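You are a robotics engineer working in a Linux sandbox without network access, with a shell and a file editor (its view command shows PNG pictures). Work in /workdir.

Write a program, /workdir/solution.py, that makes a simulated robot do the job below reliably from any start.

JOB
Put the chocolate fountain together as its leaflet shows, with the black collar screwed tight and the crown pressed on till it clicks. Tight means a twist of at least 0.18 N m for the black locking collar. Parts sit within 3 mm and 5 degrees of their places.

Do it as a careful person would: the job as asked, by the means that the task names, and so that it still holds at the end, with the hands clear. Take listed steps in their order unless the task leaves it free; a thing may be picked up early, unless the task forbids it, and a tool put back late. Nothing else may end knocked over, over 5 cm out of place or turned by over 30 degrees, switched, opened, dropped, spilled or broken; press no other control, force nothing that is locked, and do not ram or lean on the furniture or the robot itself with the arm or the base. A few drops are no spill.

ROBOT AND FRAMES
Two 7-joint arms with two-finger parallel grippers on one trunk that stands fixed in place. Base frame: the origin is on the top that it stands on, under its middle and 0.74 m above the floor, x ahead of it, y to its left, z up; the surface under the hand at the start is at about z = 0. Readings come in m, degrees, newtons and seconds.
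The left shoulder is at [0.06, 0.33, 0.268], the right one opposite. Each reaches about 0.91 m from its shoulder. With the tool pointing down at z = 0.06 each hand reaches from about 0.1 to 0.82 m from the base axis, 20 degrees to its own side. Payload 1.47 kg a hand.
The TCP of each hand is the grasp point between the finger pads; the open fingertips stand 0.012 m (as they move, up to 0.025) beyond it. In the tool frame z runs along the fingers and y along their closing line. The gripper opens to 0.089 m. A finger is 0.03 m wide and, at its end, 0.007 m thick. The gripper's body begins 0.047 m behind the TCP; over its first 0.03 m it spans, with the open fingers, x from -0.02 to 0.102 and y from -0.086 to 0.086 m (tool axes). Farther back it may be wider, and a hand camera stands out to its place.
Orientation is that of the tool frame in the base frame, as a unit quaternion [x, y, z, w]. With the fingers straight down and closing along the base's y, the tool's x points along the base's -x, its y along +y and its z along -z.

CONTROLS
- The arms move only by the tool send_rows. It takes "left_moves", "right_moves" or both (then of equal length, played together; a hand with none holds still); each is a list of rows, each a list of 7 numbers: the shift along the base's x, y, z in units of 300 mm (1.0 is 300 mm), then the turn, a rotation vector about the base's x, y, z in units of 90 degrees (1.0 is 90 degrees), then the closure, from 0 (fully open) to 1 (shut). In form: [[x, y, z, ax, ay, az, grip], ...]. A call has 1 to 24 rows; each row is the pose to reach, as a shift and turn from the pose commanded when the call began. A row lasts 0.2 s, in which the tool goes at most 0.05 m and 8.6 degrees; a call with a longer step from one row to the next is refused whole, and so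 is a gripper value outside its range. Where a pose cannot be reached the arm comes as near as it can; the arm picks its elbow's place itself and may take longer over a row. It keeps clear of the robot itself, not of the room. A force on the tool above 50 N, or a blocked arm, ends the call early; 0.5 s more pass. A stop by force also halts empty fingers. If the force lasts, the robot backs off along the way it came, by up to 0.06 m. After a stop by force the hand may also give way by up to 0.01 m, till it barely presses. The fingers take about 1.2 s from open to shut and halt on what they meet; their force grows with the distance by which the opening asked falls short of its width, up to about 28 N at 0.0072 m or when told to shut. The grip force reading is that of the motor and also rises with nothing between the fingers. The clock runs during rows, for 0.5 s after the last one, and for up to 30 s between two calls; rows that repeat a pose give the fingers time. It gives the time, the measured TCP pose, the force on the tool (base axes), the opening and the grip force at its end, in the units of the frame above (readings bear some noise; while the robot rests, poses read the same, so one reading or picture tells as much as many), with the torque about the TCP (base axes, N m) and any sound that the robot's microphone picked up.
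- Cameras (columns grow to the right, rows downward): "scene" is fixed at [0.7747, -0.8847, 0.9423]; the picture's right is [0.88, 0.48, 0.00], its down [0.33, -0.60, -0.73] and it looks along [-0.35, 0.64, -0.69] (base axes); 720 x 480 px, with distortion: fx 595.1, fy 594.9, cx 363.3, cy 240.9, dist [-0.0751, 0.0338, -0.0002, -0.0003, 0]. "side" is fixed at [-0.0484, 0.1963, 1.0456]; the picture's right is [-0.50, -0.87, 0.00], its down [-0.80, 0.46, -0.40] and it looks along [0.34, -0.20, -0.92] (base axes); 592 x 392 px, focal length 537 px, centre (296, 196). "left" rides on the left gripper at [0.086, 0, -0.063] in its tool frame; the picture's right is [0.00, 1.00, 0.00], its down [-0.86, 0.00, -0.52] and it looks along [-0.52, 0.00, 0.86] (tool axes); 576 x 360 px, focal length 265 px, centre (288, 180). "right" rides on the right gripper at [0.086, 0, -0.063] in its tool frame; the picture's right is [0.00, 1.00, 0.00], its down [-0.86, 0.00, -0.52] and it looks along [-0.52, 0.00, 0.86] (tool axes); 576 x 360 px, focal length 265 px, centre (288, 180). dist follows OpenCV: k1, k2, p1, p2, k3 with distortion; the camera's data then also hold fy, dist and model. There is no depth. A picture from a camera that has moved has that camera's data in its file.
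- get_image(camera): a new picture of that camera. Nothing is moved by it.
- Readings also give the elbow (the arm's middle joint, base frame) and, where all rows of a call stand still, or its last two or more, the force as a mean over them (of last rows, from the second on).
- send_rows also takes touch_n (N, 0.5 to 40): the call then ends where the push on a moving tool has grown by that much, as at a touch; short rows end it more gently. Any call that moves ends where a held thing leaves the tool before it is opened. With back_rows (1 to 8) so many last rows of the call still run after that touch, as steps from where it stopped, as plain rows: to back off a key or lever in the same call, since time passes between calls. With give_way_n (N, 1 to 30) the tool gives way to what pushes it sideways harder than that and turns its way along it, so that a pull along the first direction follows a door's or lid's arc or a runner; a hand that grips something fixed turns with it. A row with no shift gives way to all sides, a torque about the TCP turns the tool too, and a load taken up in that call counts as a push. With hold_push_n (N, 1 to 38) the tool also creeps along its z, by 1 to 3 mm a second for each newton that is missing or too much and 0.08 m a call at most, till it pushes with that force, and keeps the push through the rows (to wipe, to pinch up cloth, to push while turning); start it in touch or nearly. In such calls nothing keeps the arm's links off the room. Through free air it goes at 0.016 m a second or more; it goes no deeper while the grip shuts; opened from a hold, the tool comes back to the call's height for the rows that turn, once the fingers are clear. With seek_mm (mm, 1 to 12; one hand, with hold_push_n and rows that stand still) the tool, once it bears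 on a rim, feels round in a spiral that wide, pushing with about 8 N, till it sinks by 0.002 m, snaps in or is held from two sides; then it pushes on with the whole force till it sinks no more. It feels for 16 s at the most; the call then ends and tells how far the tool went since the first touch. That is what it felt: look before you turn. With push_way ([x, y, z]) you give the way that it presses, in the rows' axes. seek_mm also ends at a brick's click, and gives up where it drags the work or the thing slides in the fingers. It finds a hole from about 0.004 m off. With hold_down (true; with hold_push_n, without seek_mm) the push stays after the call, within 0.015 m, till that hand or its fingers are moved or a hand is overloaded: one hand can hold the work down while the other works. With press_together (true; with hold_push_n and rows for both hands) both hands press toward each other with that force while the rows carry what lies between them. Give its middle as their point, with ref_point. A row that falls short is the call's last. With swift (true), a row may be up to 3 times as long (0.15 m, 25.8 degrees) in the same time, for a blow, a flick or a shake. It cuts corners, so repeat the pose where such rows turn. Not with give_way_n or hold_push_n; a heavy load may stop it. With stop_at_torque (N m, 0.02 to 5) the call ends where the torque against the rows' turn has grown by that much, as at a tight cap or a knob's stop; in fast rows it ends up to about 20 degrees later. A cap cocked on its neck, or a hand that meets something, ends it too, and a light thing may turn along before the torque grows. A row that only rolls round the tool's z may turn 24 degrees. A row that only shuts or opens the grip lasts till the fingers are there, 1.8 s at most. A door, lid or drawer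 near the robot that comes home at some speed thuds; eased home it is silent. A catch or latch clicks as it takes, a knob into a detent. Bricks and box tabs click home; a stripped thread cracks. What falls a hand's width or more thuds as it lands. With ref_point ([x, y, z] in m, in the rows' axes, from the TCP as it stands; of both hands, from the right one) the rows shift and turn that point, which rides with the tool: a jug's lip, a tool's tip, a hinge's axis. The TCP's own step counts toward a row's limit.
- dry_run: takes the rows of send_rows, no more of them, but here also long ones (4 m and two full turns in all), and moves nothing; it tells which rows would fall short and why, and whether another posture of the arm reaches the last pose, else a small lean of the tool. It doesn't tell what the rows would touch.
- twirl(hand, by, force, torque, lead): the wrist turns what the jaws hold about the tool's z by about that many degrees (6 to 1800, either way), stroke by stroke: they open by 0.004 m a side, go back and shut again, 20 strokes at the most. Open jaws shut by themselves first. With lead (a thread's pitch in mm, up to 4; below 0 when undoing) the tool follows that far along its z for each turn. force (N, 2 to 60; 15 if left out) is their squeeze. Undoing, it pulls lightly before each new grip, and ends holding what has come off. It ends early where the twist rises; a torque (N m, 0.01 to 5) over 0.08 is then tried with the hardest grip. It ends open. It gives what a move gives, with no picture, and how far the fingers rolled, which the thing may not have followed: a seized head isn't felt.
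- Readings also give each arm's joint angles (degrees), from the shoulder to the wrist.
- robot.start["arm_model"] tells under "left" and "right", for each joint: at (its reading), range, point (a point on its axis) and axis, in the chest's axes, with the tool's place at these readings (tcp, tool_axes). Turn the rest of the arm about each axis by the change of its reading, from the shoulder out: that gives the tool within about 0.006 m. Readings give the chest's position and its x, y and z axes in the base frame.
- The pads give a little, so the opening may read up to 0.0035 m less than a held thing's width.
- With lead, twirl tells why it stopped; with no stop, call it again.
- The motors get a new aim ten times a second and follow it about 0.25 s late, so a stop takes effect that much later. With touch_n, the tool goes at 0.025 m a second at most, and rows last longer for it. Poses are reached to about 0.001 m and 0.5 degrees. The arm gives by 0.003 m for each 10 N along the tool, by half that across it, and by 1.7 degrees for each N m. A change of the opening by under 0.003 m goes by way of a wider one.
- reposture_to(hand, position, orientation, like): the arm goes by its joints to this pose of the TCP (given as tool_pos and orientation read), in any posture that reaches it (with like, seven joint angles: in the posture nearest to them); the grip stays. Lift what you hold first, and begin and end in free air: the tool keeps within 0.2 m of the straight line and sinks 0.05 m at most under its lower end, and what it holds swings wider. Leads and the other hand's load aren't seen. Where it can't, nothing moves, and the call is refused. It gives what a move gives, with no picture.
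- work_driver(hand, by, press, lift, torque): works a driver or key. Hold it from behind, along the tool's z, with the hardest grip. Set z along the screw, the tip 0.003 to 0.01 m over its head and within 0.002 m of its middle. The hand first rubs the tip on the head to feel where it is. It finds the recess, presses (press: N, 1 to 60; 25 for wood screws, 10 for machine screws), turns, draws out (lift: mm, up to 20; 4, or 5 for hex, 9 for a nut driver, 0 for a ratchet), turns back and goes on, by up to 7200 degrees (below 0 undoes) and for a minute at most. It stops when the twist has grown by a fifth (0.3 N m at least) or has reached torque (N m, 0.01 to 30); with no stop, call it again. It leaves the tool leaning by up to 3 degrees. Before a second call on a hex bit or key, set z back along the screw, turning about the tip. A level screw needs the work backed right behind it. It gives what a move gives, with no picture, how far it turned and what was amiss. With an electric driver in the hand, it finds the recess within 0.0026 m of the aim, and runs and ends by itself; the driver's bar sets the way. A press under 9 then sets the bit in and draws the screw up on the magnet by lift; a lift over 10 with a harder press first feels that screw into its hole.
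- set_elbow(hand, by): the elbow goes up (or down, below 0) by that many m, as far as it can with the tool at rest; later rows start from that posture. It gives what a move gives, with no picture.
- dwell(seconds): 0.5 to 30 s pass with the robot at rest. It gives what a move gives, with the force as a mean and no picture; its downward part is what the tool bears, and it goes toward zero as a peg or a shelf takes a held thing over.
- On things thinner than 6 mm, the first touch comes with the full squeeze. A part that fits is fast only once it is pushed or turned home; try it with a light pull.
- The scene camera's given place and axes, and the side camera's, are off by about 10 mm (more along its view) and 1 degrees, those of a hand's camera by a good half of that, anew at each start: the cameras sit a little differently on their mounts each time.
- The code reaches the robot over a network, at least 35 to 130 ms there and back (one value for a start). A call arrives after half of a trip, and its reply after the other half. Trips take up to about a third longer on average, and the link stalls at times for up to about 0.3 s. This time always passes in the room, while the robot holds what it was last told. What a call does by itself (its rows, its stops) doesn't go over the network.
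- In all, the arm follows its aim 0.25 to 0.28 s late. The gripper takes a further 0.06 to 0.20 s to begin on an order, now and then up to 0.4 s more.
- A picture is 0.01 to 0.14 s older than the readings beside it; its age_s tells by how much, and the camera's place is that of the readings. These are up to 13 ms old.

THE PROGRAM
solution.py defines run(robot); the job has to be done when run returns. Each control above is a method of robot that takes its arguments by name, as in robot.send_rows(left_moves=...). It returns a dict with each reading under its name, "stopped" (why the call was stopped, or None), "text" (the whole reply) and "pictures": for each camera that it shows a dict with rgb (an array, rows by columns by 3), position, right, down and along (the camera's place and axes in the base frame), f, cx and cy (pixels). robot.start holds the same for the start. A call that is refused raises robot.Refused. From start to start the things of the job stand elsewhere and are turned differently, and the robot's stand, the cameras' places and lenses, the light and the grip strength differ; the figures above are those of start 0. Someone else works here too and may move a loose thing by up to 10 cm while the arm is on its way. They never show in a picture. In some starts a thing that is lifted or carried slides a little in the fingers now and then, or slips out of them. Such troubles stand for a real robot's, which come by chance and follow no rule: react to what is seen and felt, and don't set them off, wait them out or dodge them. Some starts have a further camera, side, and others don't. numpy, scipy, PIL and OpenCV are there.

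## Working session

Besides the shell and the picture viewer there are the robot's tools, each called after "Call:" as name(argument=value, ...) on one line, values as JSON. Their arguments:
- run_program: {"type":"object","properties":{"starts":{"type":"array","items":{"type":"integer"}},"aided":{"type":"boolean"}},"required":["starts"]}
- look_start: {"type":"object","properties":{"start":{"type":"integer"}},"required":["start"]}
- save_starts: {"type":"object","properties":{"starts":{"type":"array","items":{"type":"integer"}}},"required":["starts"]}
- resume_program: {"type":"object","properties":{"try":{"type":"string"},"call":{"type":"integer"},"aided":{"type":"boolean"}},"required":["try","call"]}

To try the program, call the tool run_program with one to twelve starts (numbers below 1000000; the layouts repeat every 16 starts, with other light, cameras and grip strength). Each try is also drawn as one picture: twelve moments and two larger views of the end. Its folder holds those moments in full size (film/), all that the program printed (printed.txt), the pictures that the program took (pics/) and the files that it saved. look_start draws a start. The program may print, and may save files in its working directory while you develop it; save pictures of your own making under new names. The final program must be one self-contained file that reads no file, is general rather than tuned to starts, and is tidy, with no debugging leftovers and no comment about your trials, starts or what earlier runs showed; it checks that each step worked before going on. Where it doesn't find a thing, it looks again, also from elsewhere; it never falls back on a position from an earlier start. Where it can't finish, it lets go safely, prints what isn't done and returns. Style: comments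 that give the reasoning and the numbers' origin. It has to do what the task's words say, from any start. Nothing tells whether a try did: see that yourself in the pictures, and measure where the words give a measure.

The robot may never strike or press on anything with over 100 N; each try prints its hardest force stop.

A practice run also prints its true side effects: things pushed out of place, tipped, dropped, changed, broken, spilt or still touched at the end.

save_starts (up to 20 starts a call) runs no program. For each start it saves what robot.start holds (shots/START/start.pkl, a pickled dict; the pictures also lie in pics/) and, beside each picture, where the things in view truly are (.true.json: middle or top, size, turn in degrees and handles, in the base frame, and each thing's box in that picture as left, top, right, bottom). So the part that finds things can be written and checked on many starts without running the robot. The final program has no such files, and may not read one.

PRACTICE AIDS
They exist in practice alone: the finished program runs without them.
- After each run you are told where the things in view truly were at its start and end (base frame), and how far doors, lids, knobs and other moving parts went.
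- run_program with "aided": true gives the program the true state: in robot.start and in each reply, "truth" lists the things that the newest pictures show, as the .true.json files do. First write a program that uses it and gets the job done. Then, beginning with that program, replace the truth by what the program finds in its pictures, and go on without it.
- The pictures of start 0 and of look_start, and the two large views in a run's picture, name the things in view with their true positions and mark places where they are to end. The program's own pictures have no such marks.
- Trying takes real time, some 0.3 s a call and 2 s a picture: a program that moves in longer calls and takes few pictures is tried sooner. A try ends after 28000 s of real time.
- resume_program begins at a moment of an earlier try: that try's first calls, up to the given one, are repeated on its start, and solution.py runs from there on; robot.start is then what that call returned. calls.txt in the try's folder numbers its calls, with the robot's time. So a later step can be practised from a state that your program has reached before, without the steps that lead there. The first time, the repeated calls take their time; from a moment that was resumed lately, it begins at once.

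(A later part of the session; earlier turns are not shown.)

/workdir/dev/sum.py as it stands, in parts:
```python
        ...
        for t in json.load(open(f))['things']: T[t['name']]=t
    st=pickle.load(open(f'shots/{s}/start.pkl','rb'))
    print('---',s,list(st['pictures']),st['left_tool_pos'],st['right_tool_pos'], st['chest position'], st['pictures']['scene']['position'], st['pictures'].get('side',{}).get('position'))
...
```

View /workdir/dev/m0.png

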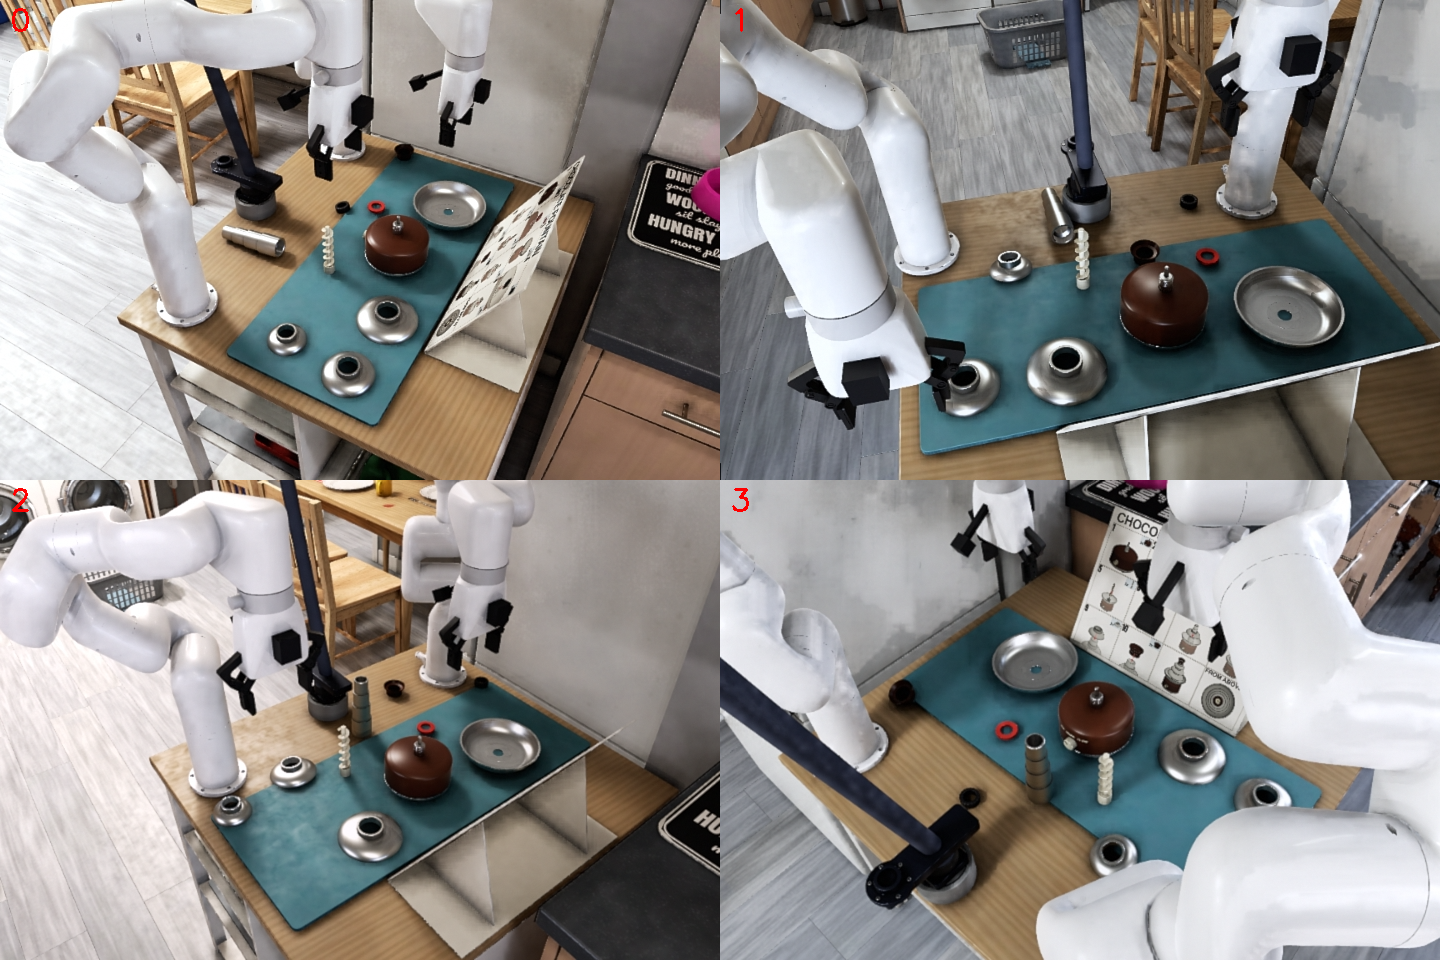

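View /workdir/dev/m1.png

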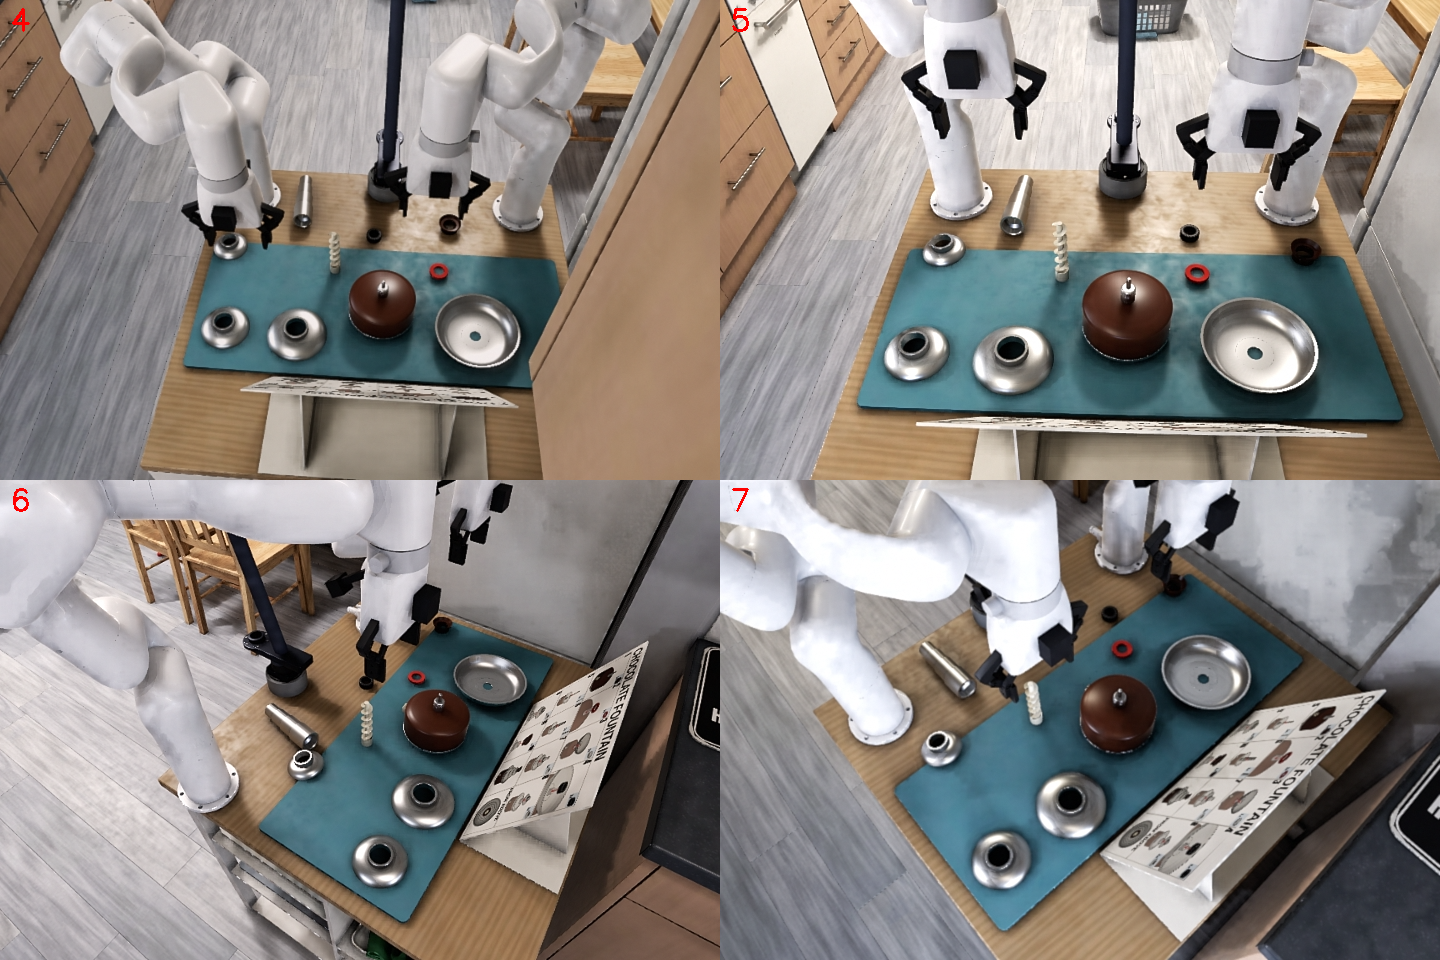

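View /workdir/dev/m2.png

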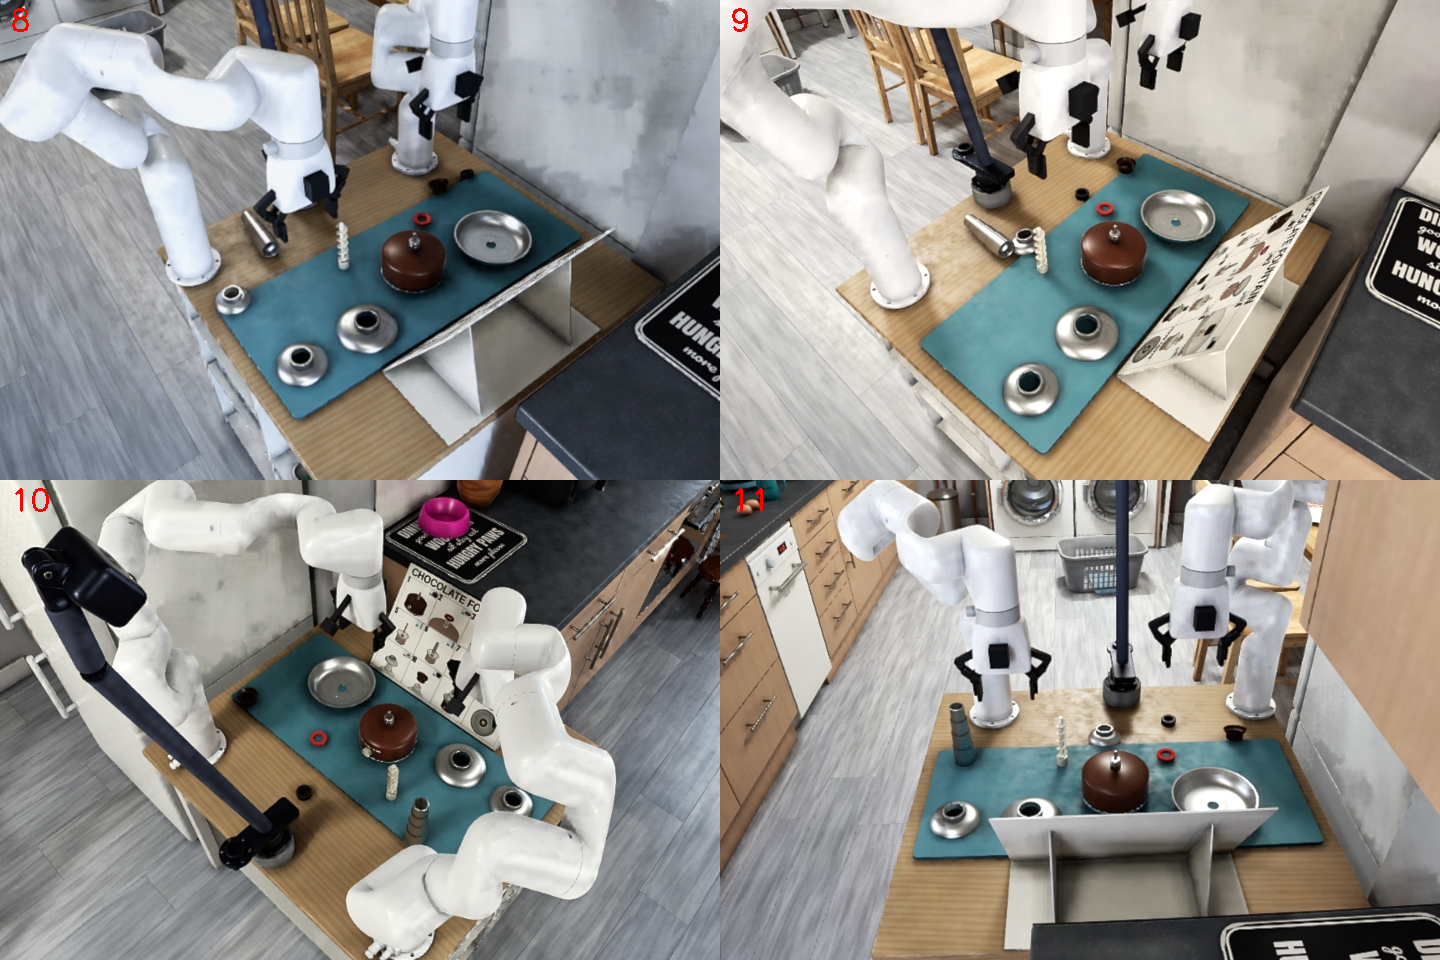

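View /workdir/dev/m3.png

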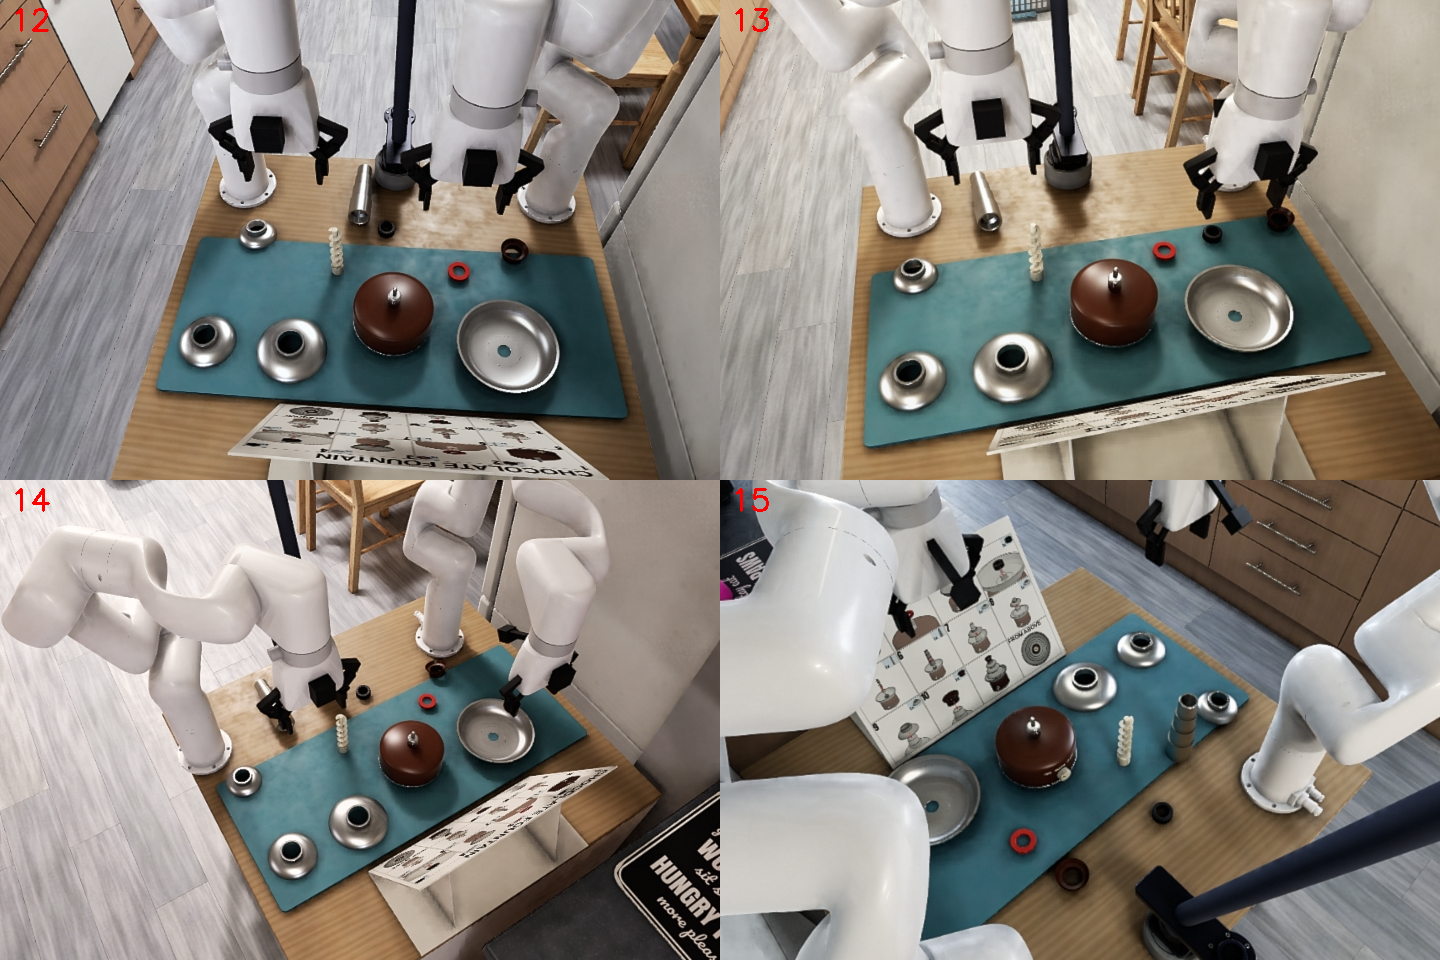

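```bash
cd /workdir; cat > dev/lib0.py <<'E'
import numpy as np, cv2, pickle, time
from scipy.spatial.transform import Rotation as Rot
def unit(v):
    v=np.asarray(v,float); return v/np.linalg.norm(v)
DOWN=Rot.from_quat([0,1,0,0])
def down(yaw=0,pitch=0):
    # yaw about base z; pitch>0 swings fingers toward the heading (+x at yaw 0)
    return Rot.from_euler('z',yaw,degrees=True)*Rot.from_euler('y',-pitch,degrees=True)*DOWN
class B:
    def __init__(s,robot):
        s.r=robot; s.last=robot.start; s.grip={'left':0.,'right':0.}; s.n=0
        for h in s.grip:
            g=s.last[h+'_finger_gap']
            if g<0.085: s.grip[h]=1.0 if s.last[h+'_grasp_force']>15 else 1-g/0.089
        s.truth=robot.start.get('truth')
    def pose(s,h):
        return np.array(s.last[h+'_tool_pos']),Rot.from_quat(s.last[h+'_orientation'])
    def call(s,name,**k):
        r=getattr(s.r,name)(**k)
        if 'left_tool_pos' in r: s.last=r
        return r
    def show(s,h,tag=''):
        r=s.last
        p,R=s.pose(h)
        print(tag,'t=%.1f'%r['clock'],h,p,'rot',np.round((R*DOWN.inv()).as_euler('xyz',degrees=True),1),'F',r[h+'_wrist_force'],'T',r[h+'_wrist_torque'],'gap',r[h+'_finger_gap'],'gf',r[h+'_grasp_force'],'J',r[h+'_joint angles'],'stop',r['stopped'],flush=True)
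    def move(s,h,p=None,R=None,step=0.04,turn=7,hold=0,**k):
        p0,R0=s.pose(h)
        p=p0 if p is None else np.array(p,float); R=R0 if R is None else R
        d=p-p0; rv=(R*R0.inv()).as_rotvec(degrees=True)
        n=int(max(1,np.ceil(np.linalg.norm(d)/step),np.ceil(np.linalg.norm(rv)/turn)))
        done=0
        while done<n:
            m=min(24-hold,n-done)
            rows=[list(d*(i+1)/n/0.3)+list(rv*(i+1)/n/90)+[s.grip[h]] for i in range(m)]
            rows+=[rows[-1]]*hold
            r=s.call('send_rows',**{h+'_moves':rows},**k); done+=m
            if r['stopped']: break
        return r
    def setgrip(s,h,g):
        s.grip[h]=g
        return s.call('send_rows',**{h+'_moves':[[0,0,0,0,0,0,g]]*2})
    def gap(s,h,w): return s.setgrip(h,float(np.clip(1-w/0.089,0,1)))
    def pic(s,c,name=None):
        r=s.call('get_image',camera=c); p=r['pictures'][c]
        if name:
            pickle.dump(dict(pic=p,truth=r.get('truth'),last={k:v for k,v in s.last.items() if k!='pictures'}),open(name+'.pkl','wb'))
            cv2.imwrite(name+'.png',p['rgb'][:,:,::-1])
        return p
    def campose(s,h,campos,yaw,pitch):
        R=down(yaw,pitch); return np.array(campos)-R.apply([0.086,0,-0.063]),R
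E
cat dev/lib0.py > solution.py; cat >> solution.py <<'E'
def run(robot):
    b=B(robot)
    t=time.time()
    r=b.move('left',[0.35,0.3,0.35]); print(r['text'],list(r),list(r['pictures']))
    print(time.time()-t)
    r=b.call('get_image',camera='left'); print(r['text'],list(r))
    h='right'
    for i,(y,z) in enumerate([(-0.11,0.30),(0.0,0.30),(0.11,0.30),(0.11,0.21),(0.0,0.21),(-0.11,0.21)]):
        p,R=b.campose(h,[0.44 if z>0.25 else 0.42,y,z],0,18)
        b.move(h,p,R); b.show(h)
        b.pic(h,'leaf%d'%i)
E
```

```text
(no output)
```

Call:
run_program(starts=[0], aided=true)

```text
start 0: the program ran to its end; ended at 14 s after 14 calls; force stops 0; side effects: none; picture: runs/002_start0/film.png
truly, at the start (base frame, m): red sealing ring middle [0.27, 0.127, 0.019], turned -90.0 degrees; steel chocolate basin middle [0.43, 0.202, 0.026], turned -90.0 degrees; cream auger middle [0.275, -0.108, 0.073], turned -90.0 degrees; stepped steel tower middle [0.075, -0.118, 0.021], turned 91.0 degrees; large steel tier middle [0.45, -0.173, 0.025], turned -90.0 degrees; medium steel tier middle [0.445, -0.326, 0.024], turned -90.0 degrees; small steel tier middle [0.3, -0.313, 0.023], turned -90.0 degrees; black locking collar middle [0.195, 0.092, 0.012], turned 161.0 degrees; brown crown cup middle [0.231, 0.368, 0.021], turned -109.0 degrees; chocolate fountain base middle [0.38, 0.002, 0.069], turned -90.0 degrees; chocolate fountain leaflet middle [0.644, 0.002, 0.133], turned -90.0 degrees; teal fountain board middle [0.375, 0.002, 0.011], turned -90.0 degrees
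truly, at the end (base frame, m): red sealing ring middle [0.27, 0.127, 0.019], turned -90.0 degrees; steel chocolate basin middle [0.43, 0.202, 0.026], turned -90.0 degrees; cream auger middle [0.275, -0.108, 0.073], turned -90.0 degrees; stepped steel tower middle [0.075, -0.118, 0.021], turned 91.0 degrees; large steel tier middle [0.45, -0.173, 0.025], turned -90.0 degrees; medium steel tier middle [0.445, -0.326, 0.024], turned -90.0 degrees; small steel tier middle [0.3, -0.313, 0.023], turned -90.0 degrees; black locking collar middle [0.195, 0.092, 0.012], turned 161.0 degrees; brown crown cup middle [0.231, 0.368, 0.021], turned -109.0 degrees; chocolate fountain leaflet middle [0.644, 0.002, 0.133], turned -90.0 degrees; chocolate fountain base middle [0.38, 0.002, 0.069], turned -90.0 degrees; teal fountain board middle [0.375, 0.002, 0.011], turned -90.0 degrees

left_elbow: [0.0406, 0.3989, 0.554]
right_tool_pos: [0.3486, -0.1787, 0.378]
right_orientation: [0.0, 1.0, 0.0, 0.0]
right_wrist_force: [0.4, 0.3, 0.2]
right_wrist_torque: [0.0, 0.01, -0.04]
right_finger_gap: 0.0888
right_grasp_force: 0.0
right_joint angles: [63.3, -32.4, -24.6, 118.6, -12.9, 91.4, -138.1]
right_elbow: [0.0276, -0.4425, 0.5412]
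left joints allow a turn about the tool's z of: [80.0, -340.0]
the left forearm leant on something, up to 68 N
chest position: [-0.0, 0.0, 0.268]
chest axes: [[1.0, 0.0, 0.0], [0.0, 1.0, 0.0], [0.0, 0.0, 1.0]]
hardest press of base, trunk or arm so far: 46 N
stops so far: 1
stopped in row 3 (left hand): the arm was blocked (forearm on something outside); the commanded pose is now the measured one ['stopped', 'text', 'clock', 'left_tool_pos', 'left_orientation', 'left_wrist_force', 'left_wrist_torque', 'left_finger_gap', 'left_grasp_force', 'left_joint angles', 'left_elbow', 'right_tool_pos', 'right_orientation', 'right_wrist_force', 'right_wrist_torque', 'right_finger_gap', 'right_grasp_force', 'right_joint angles', 'right_elbow', "left joints allow a turn about the tool's z of", 'the left forearm leant on something, up to 68 N', 'chest position', 'chest axes', 'hardest press of base, trunk or arm so far', 'stops so far', 'stopped in row 3 (left hand)', 'truth', 'pictures'] []
2.1819663047790527
taken ['stopped', 'text', 'taken', 'truth', 'pictures']
 t=3.9 right [ 0.5419 -0.1102  0.2674] rot [ -0.1 -17.6  -0.1] F [0.0, -0.1, -0.2] T [0.0, 0.01, 0.01] gap 0.0888 gf 0.0 J [62.6, -1.2, -35.1, 116.6, -11.6, 49.2, -146.1] stop None
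 t=5.9 right [ 0.5406 -0.0011  0.2669] rot [ -0.1 -18.5   0.1] F [-0.1, -0.1, 0.2] T [-0.01, 0.01, 0.02] gap 0.0888 gf 0.0 J [64.8, 10.9, -29.0, 103.8, -7.3, 52.0, -139.4] stop None
 t=7.9 right [0.5414 0.1113 0.2666] rot [  0.2 -17.7  -0. ] F [-0.1, 0.9, 0.2] T [-0.02, -0.04, 0.03] gap 0.0888 gf 0.0 J [66.5, 27.8, -26.6, 80.9, 0.0, 60.8, -136.1] stop None
 t=10.9 right [0.5259 0.111  0.1971] rot [  0.3 -18.2  -0.2] F [0.3, 0.0, -0.4] T [-0.03, -0.02, -0.01] gap 0.0888 gf 0.1 J [-0.7, 48.0, 70.6, 88.0, -64.3, 72.8, -100.5] stop None
 t=12.3 right [ 0.5229 -0.003   0.1762] rot [  0.  -17.9   0. ] F [0.3, 0.6, -1.0] T [-0.01, 0.0, -0.01] gap 0.0888 gf 0.0 J [-27.0, 41.2, 79.7, 110.5, -63.2, 62.9, -102.6] stop None
 t=13.7 right [ 0.5198 -0.1093  0.1745] rot [ -0.1 -17.9   0.1] F [0.9, -0.3, -0.5] T [0.06, 0.0, 0.01] gap 0.0888 gf 0.0 J [-53.6, 39.9, 92.1, 124.6, -63.5, 58.1, -109.5] stop None
```

```bash
cd /workdir; ls -R runs/002_start0 | head -60; cat runs/002_start0/calls.txt; head -20 runs/002_start0/printed.txt
```

```text
runs/002_start0:
calls.txt
film
film.png
leaf0.pkl
leaf0.png
leaf1.pkl
leaf1.png
leaf2.pkl
leaf2.png
leaf3.pkl
leaf3.png
leaf4.pkl
leaf4.png
leaf5.pkl
leaf5.png
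pics
printed.txt
solution.py

runs/002_start0/film:
00_0s.png
01_0s.png
02_6s.png
03_6s.png
04_6s.png
05_6s.png
06_12s.png
07_12s.png
08_12s.png
09_12s.png
10_14s.png
11_14s.png

runs/002_start0/pics:
000_left.json
000_left.png
000_right.json
000_right.png
000_scene.json
000_scene.png
000_side.json
000_side.png
002_left.json
002_left.png
004_right.json
004_right.png
007_right.json
007_right.png
009_right.json
009_right.png
011_right.json
011_right.png
014_right.json
014_right.png
016_right.json
016_right.png
1 2.0 s send_rows
2 2.1 s get_image
3 3.9 s send_rows
4 3.9 s get_image
5 5.9 s send_rows
6 6.0 s get_image
7 7.9 s send_rows
8 8.0 s get_image
9 10.9 s send_rows
10 10.9 s get_image
11 12.3 s send_rows
12 12.4 s get_image
13 13.7 s send_rows
14 13.8 s get_image
clock: 2.0
left_tool_pos: [0.4135, 0.1906, 0.3006]
left_orientation: [0.001, 1.0, 0.002, 0.002]
left_wrist_force: [-0.2, 0.4, -0.1]
left_wrist_torque: [0.01, 0.02, -0.05]
left_finger_gap: 0.0886
left_grasp_force: 0.0
left_joint angles: [53.7, -22.1, -26.9, 124.3, -10.4, 75.7, -149.1]
left_elbow: [0.0406, 0.3989, 0.554]
right_tool_pos: [0.3486, -0.1787, 0.378]
right_orientation: [0.0, 1.0, 0.0, 0.0]
right_wrist_force: [0.4, 0.3, 0.2]
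right_wrist_torque: [0.0, 0.01, -0.04]
right_finger_gap: 0.0888
right_grasp_force: 0.0
right_joint angles: [63.3, -32.4, -24.6, 118.6, -12.9, 91.4, -138.1]
right_elbow: [0.0276, -0.4425, 0.5412]
left joints allow a turn about the tool's z of: [80.0, -340.0]
the left forearm leant on something, up to 68 N
chest position: [-0.0, 0.0, 0.268]
```

View /workdir/runs/002_start0/film.png

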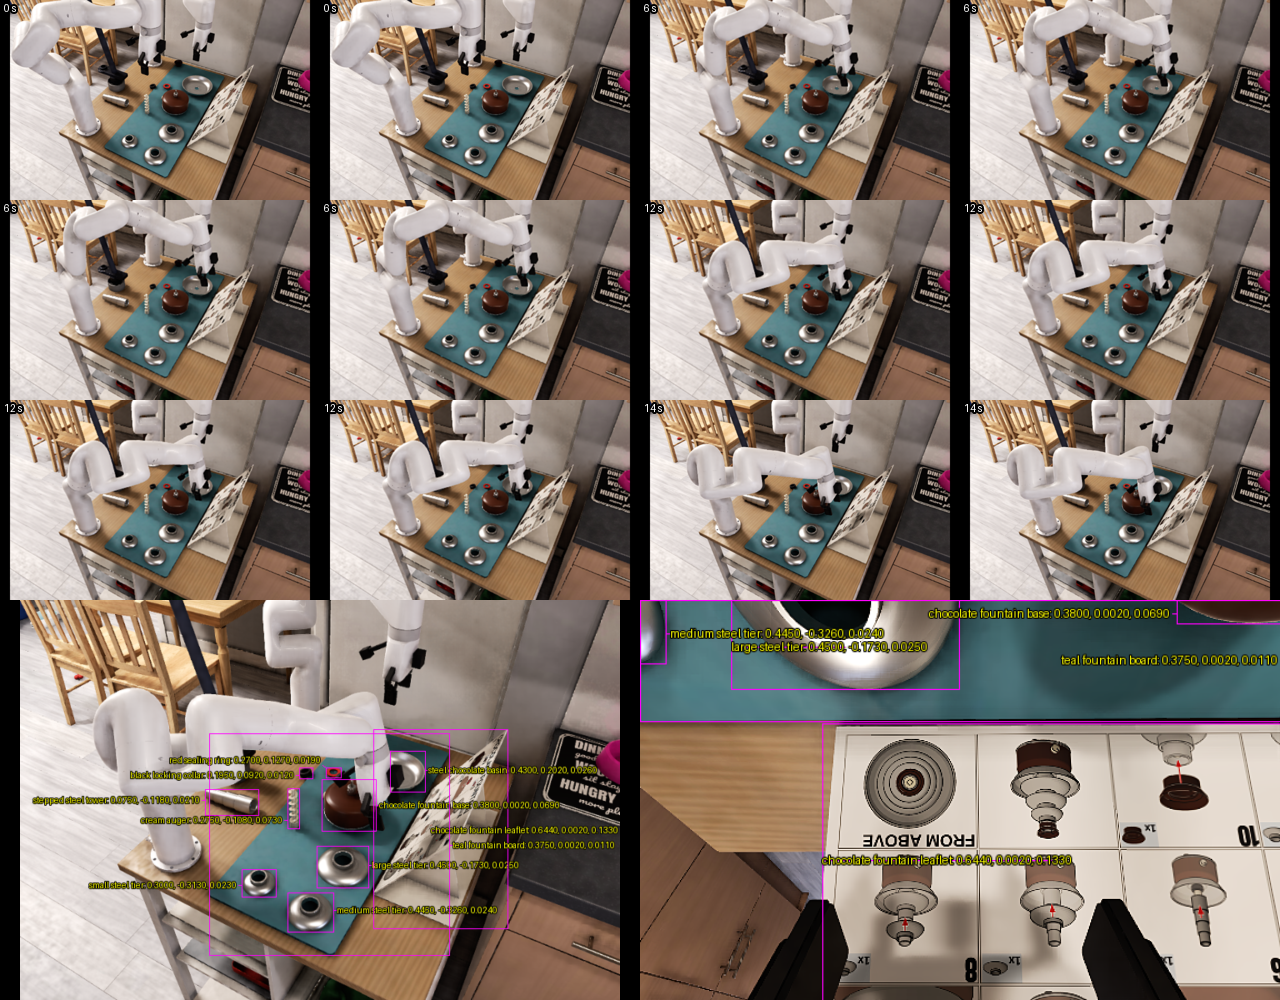

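```bash
cd /workdir; python3 -c "
import cv2,numpy as np
I=[cv2.resize(cv2.imread('runs/002_start0/leaf%d.png'%i)[::-1,::-1],None,fx=1.7,fy=1.7,interpolation=cv2.INTER_CUBIC) for i in (2,0,3,5)]
cv2.imwrite('dev/v.png',np.vstack([np.hstack(I[:2]),np.hstack(I[2:])]))"
```

```text
(no output)
```

View /workdir/dev/v.png

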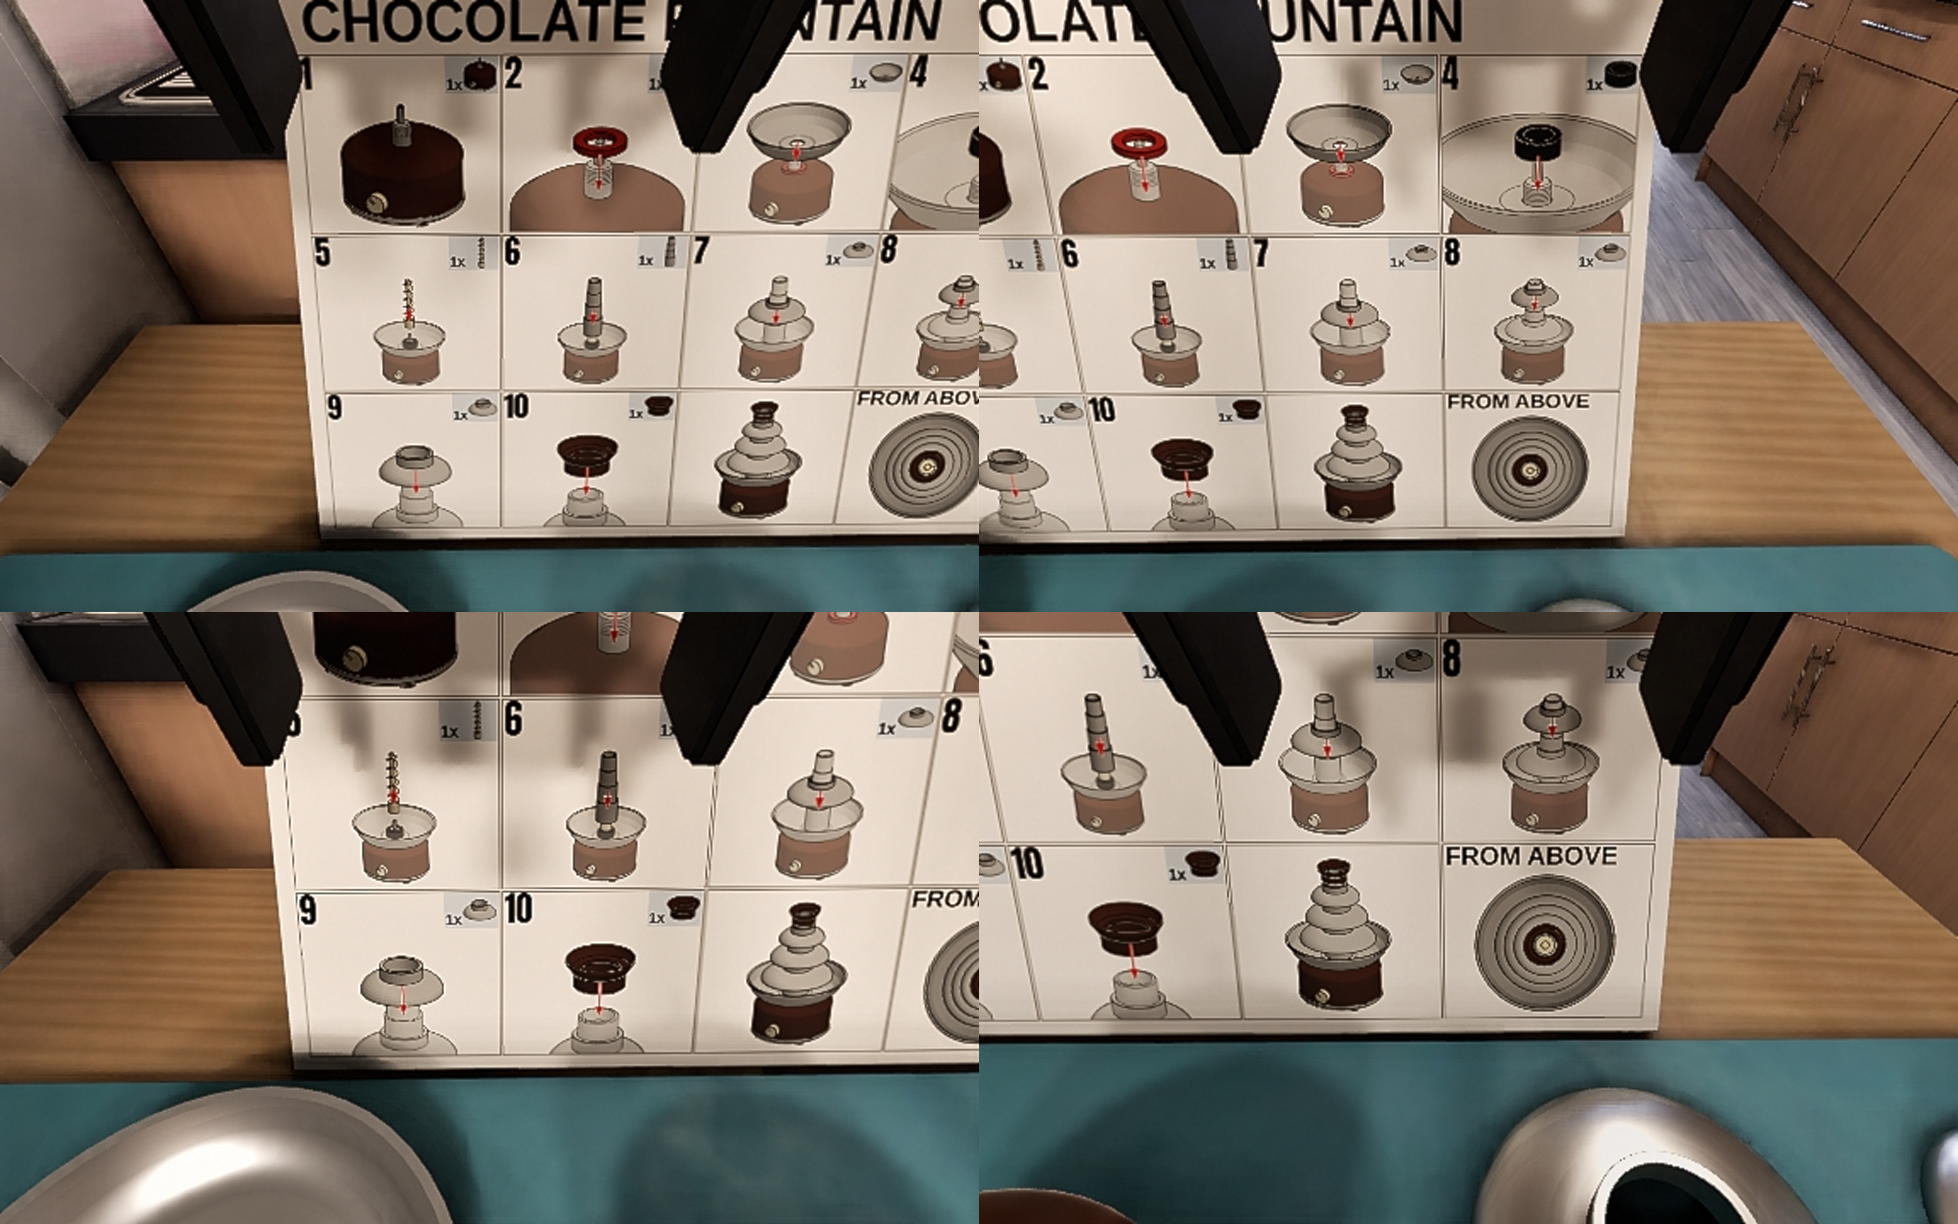

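```bash
cd /workdir; cat > dev/mont.py <<'E'
import pickle, numpy as np, cv2
ims=[]
for s in range(16):
    st=pickle.load(open(f'shots/{s}/start.pkl','rb'))
    im=st['pictures']['side']['rgb'][:,:,::-1].copy()
    im=cv2.resize(im,(480,318),interpolation=cv2.INTER_AREA)
    cv2.putText(im,str(s),(10,30),0,1,(0,0,255),2)
    ims.append(im)
    print(s,st['left_joint angles'],st['left_elbow'],st['right_joint angles'],st['right_elbow'], st['pictures']['left']['f'],st['pictures']['right']['f'],st['pictures']['left']['rgb'].shape, 'dist' in st['pictures']['left'], st['left_orientation'],st['right_orientation'])
cv2.imwrite(f'dev/v.png',np.vstack([np.hstack(ims[4*i:4*i+4]) for i in range(4)]))
E
python3 dev/mont.py
```

```text
0 [62.7, -13.2, -33.5, 119.5, -7.6, 71.8, -147.6] [0.0753, 0.3655, 0.563] [63.4, -32.5, -24.6, 118.6, -12.9, 91.4, -138.0] [0.0276, -0.4425, 0.5412] 264.7 264.7 (360, 576, 3) False [0.0, 1.0, 0.0, 0.0] [0.0, 1.0, 0.0, 0.0]
1 [69.8, -28.9, -28.3, 114.7, -13.2, 91.2, -135.8] [0.0492, 0.4372, 0.5456] [105.1, -42.5, -86.9, 110.7, -43.9, 76.9, -148.4] [0.1618, -0.5066, 0.4846] 264.7 264.7 (360, 576, 3) False [0.0, 1.0, 0.0, 0.0] [0.001, 1.0, 0.0, 0.001]
2 [39.8, -13.2, -1.6, 115.8, -0.4, 77.4, -141.6] [0.047, 0.3403, 0.5649] [66.4, -49.9, -34.5, 122.8, -26.2, 100.4, -142.6] [0.0104, -0.5217, 0.4886] 264.7 264.7 (360, 576, 3) False [0.0, 1.0, 0.0, 0.0] [0.0, 1.0, 0.0, 0.0]
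3 [37.4, -23.1, -16.8, 129.7, -6.8, 72.6, -156.1] [0.0135, 0.3837, 0.5558] [64.0, -30.9, -24.9, 118.1, -12.5, 90.4, -137.8] [0.0301, -0.441, 0.5436] 264.7 264.7 (360, 576, 3) False [0.0, 1.0, 0.0, 0.0] [0.0, 1.0, 0.0, 0.0]
4 [46.8, -13.2, -7.7, 110.4, -1.8, 82.7, -140.5] [0.0512, 0.3475, 0.5654] [88.5, -46.0, -55.4, 122.9, -36.3, 88.1, -135.2] [0.0976, -0.5188, 0.4928] 264.7 264.7 (360, 576, 3) False [0.0, 1.0, 0.0, 0.0] [0.0, 1.0, 0.0, 0.0]
5 [45.7, -22.9, -11.1, 125.9, -4.4, 76.7, -143.5] [0.0205, 0.3855, 0.5564] [62.8, -36.0, -24.9, 123.2, -14.3, 90.2, -137.8] [0.0196, -0.459, 0.5323] 264.7 264.7 (360, 576, 3) False [0.0, 1.0, 0.0, 0.0] [0.0, 1.0, 0.0, 0.0]
6 [51.6, -34.8, -17.7, 122.3, -10.0, 91.3, -143.3] [-0.006, 0.4396, 0.5366] [58.2, -22.9, -20.0, 116.3, -7.7, 85.4, -139.7] [0.0372, -0.3996, 0.557] 264.7 264.7 (360, 576, 3) False [0.0, 1.0, 0.0, 0.0] [0.0, 1.0, 0.0, 0.0]
7 [60.9, -22.4, -22.0, 117.0, -8.3, 84.1, -138.7] [0.0432, 0.399, 0.5575] [62.3, -27.4, -24.8, 126.4, -11.3, 79.0, -137.8] [0.0349, -0.4217, 0.5496] 264.7 264.7 (360, 576, 3) False [0.0, 1.0, 0.0, 0.0] [0.0, 1.0, 0.0, 0.0]
8 [51.6, -20.7, -14.4, 114.5, -5.1, 85.6, -141.6] [0.0368, 0.383, 0.5624] [78.9, -33.9, -45.3, 120.5, -23.5, 85.2, -139.0] [0.0732, -0.4643, 0.5327] 264.7 264.7 (360, 576, 3) False [0.0, 1.0, 0.0, 0.0] [0.0, 1.0, 0.0, 0.0]
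9 [20.9, -33.1, 2.8, 124.3, 1.5, 88.8, -156.8] [-0.0482, 0.3701, 0.5411] [57.9, -23.1, -19.7, 113.6, -7.6, 88.3, -140.1] [0.0376, -0.3976, 0.5566] 264.7 264.7 (360, 576, 3) False [0.0, 1.0, 0.0, 0.0] [0.0, 1.0, 0.0, 0.0]
10 [47.9, -14.9, -9.4, 116.2, -2.5, 78.5, -140.7] [0.0495, 0.3541, 0.562] [80.3, -31.0, -48.5, 124.9, -23.3, 77.8, -138.7] [0.079, -0.4564, 0.5357] 264.7 264.7 (360, 576, 3) False [0.0, 1.0, 0.0, 0.0] [0.0, 1.0, 0.0, 0.0]
11 [42.3, -15.3, -4.8, 115.0, -1.3, 80.2, -142.1] [0.0449, 0.3498, 0.5644] [73.3, -43.3, -44.9, 132.8, -29.3, 82.1, -138.2] [0.0456, -0.5053, 0.5032] 264.7 264.7 (360, 576, 3) False [0.0, 1.0, 0.0, 0.0] [0.0, 1.0, 0.0, 0.0]
12 [51.5, -13.8, -12.0, 110.3, -2.8, 83.2, -139.7] [0.0548, 0.3521, 0.5664] [64.8, -28.8, -25.4, 118.0, -11.9, 88.4, -137.5] [0.0372, -0.4288, 0.5477] 264.7 264.7 (360, 576, 3) False [0.0, 1.0, 0.0, 0.0] [0.0, 1.0, 0.0, 0.0]
13 [40.1, -11.7, -13.2, 118.8, -2.8, 72.6, -152.0] [0.0602, 0.3474, 0.5666] [59.7, -29.1, -22.8, 124.8, -11.0, 82.6, -139.0] [0.0267, -0.4273, 0.5462] 264.7 264.7 (360, 576, 3) False [0.0, 1.0, 0.0, 0.0] [0.0, 1.0, 0.0, 0.0]
14 [74.2, -17.5, -51.2, 117.3, -14.1, 74.4, -151.8] [0.0835, 0.397, 0.5565] [64.4, -30.7, -24.9, 116.2, -12.5, 92.1, -137.8] [0.0367, -0.4389, 0.5426] 264.7 264.7 (360, 576, 3) False [0.0, 1.0, 0.0, 0.0] [0.0, 1.0, 0.0, 0.0]
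15 [26.2, 5.8, 11.6, 87.1, -1.2, 87.1, -142.1] [0.1285, 0.2844, 0.5522] [65.2, -52.1, -34.0, 124.6, -26.7, 100.9, -142.7] [-0.0008, -0.5279, 0.4845] 264.7 264.7 (360, 576, 3) False [0.0, 1.0, 0.0, 0.001] [0.0, 1.0, 0.0, 0.0]
```

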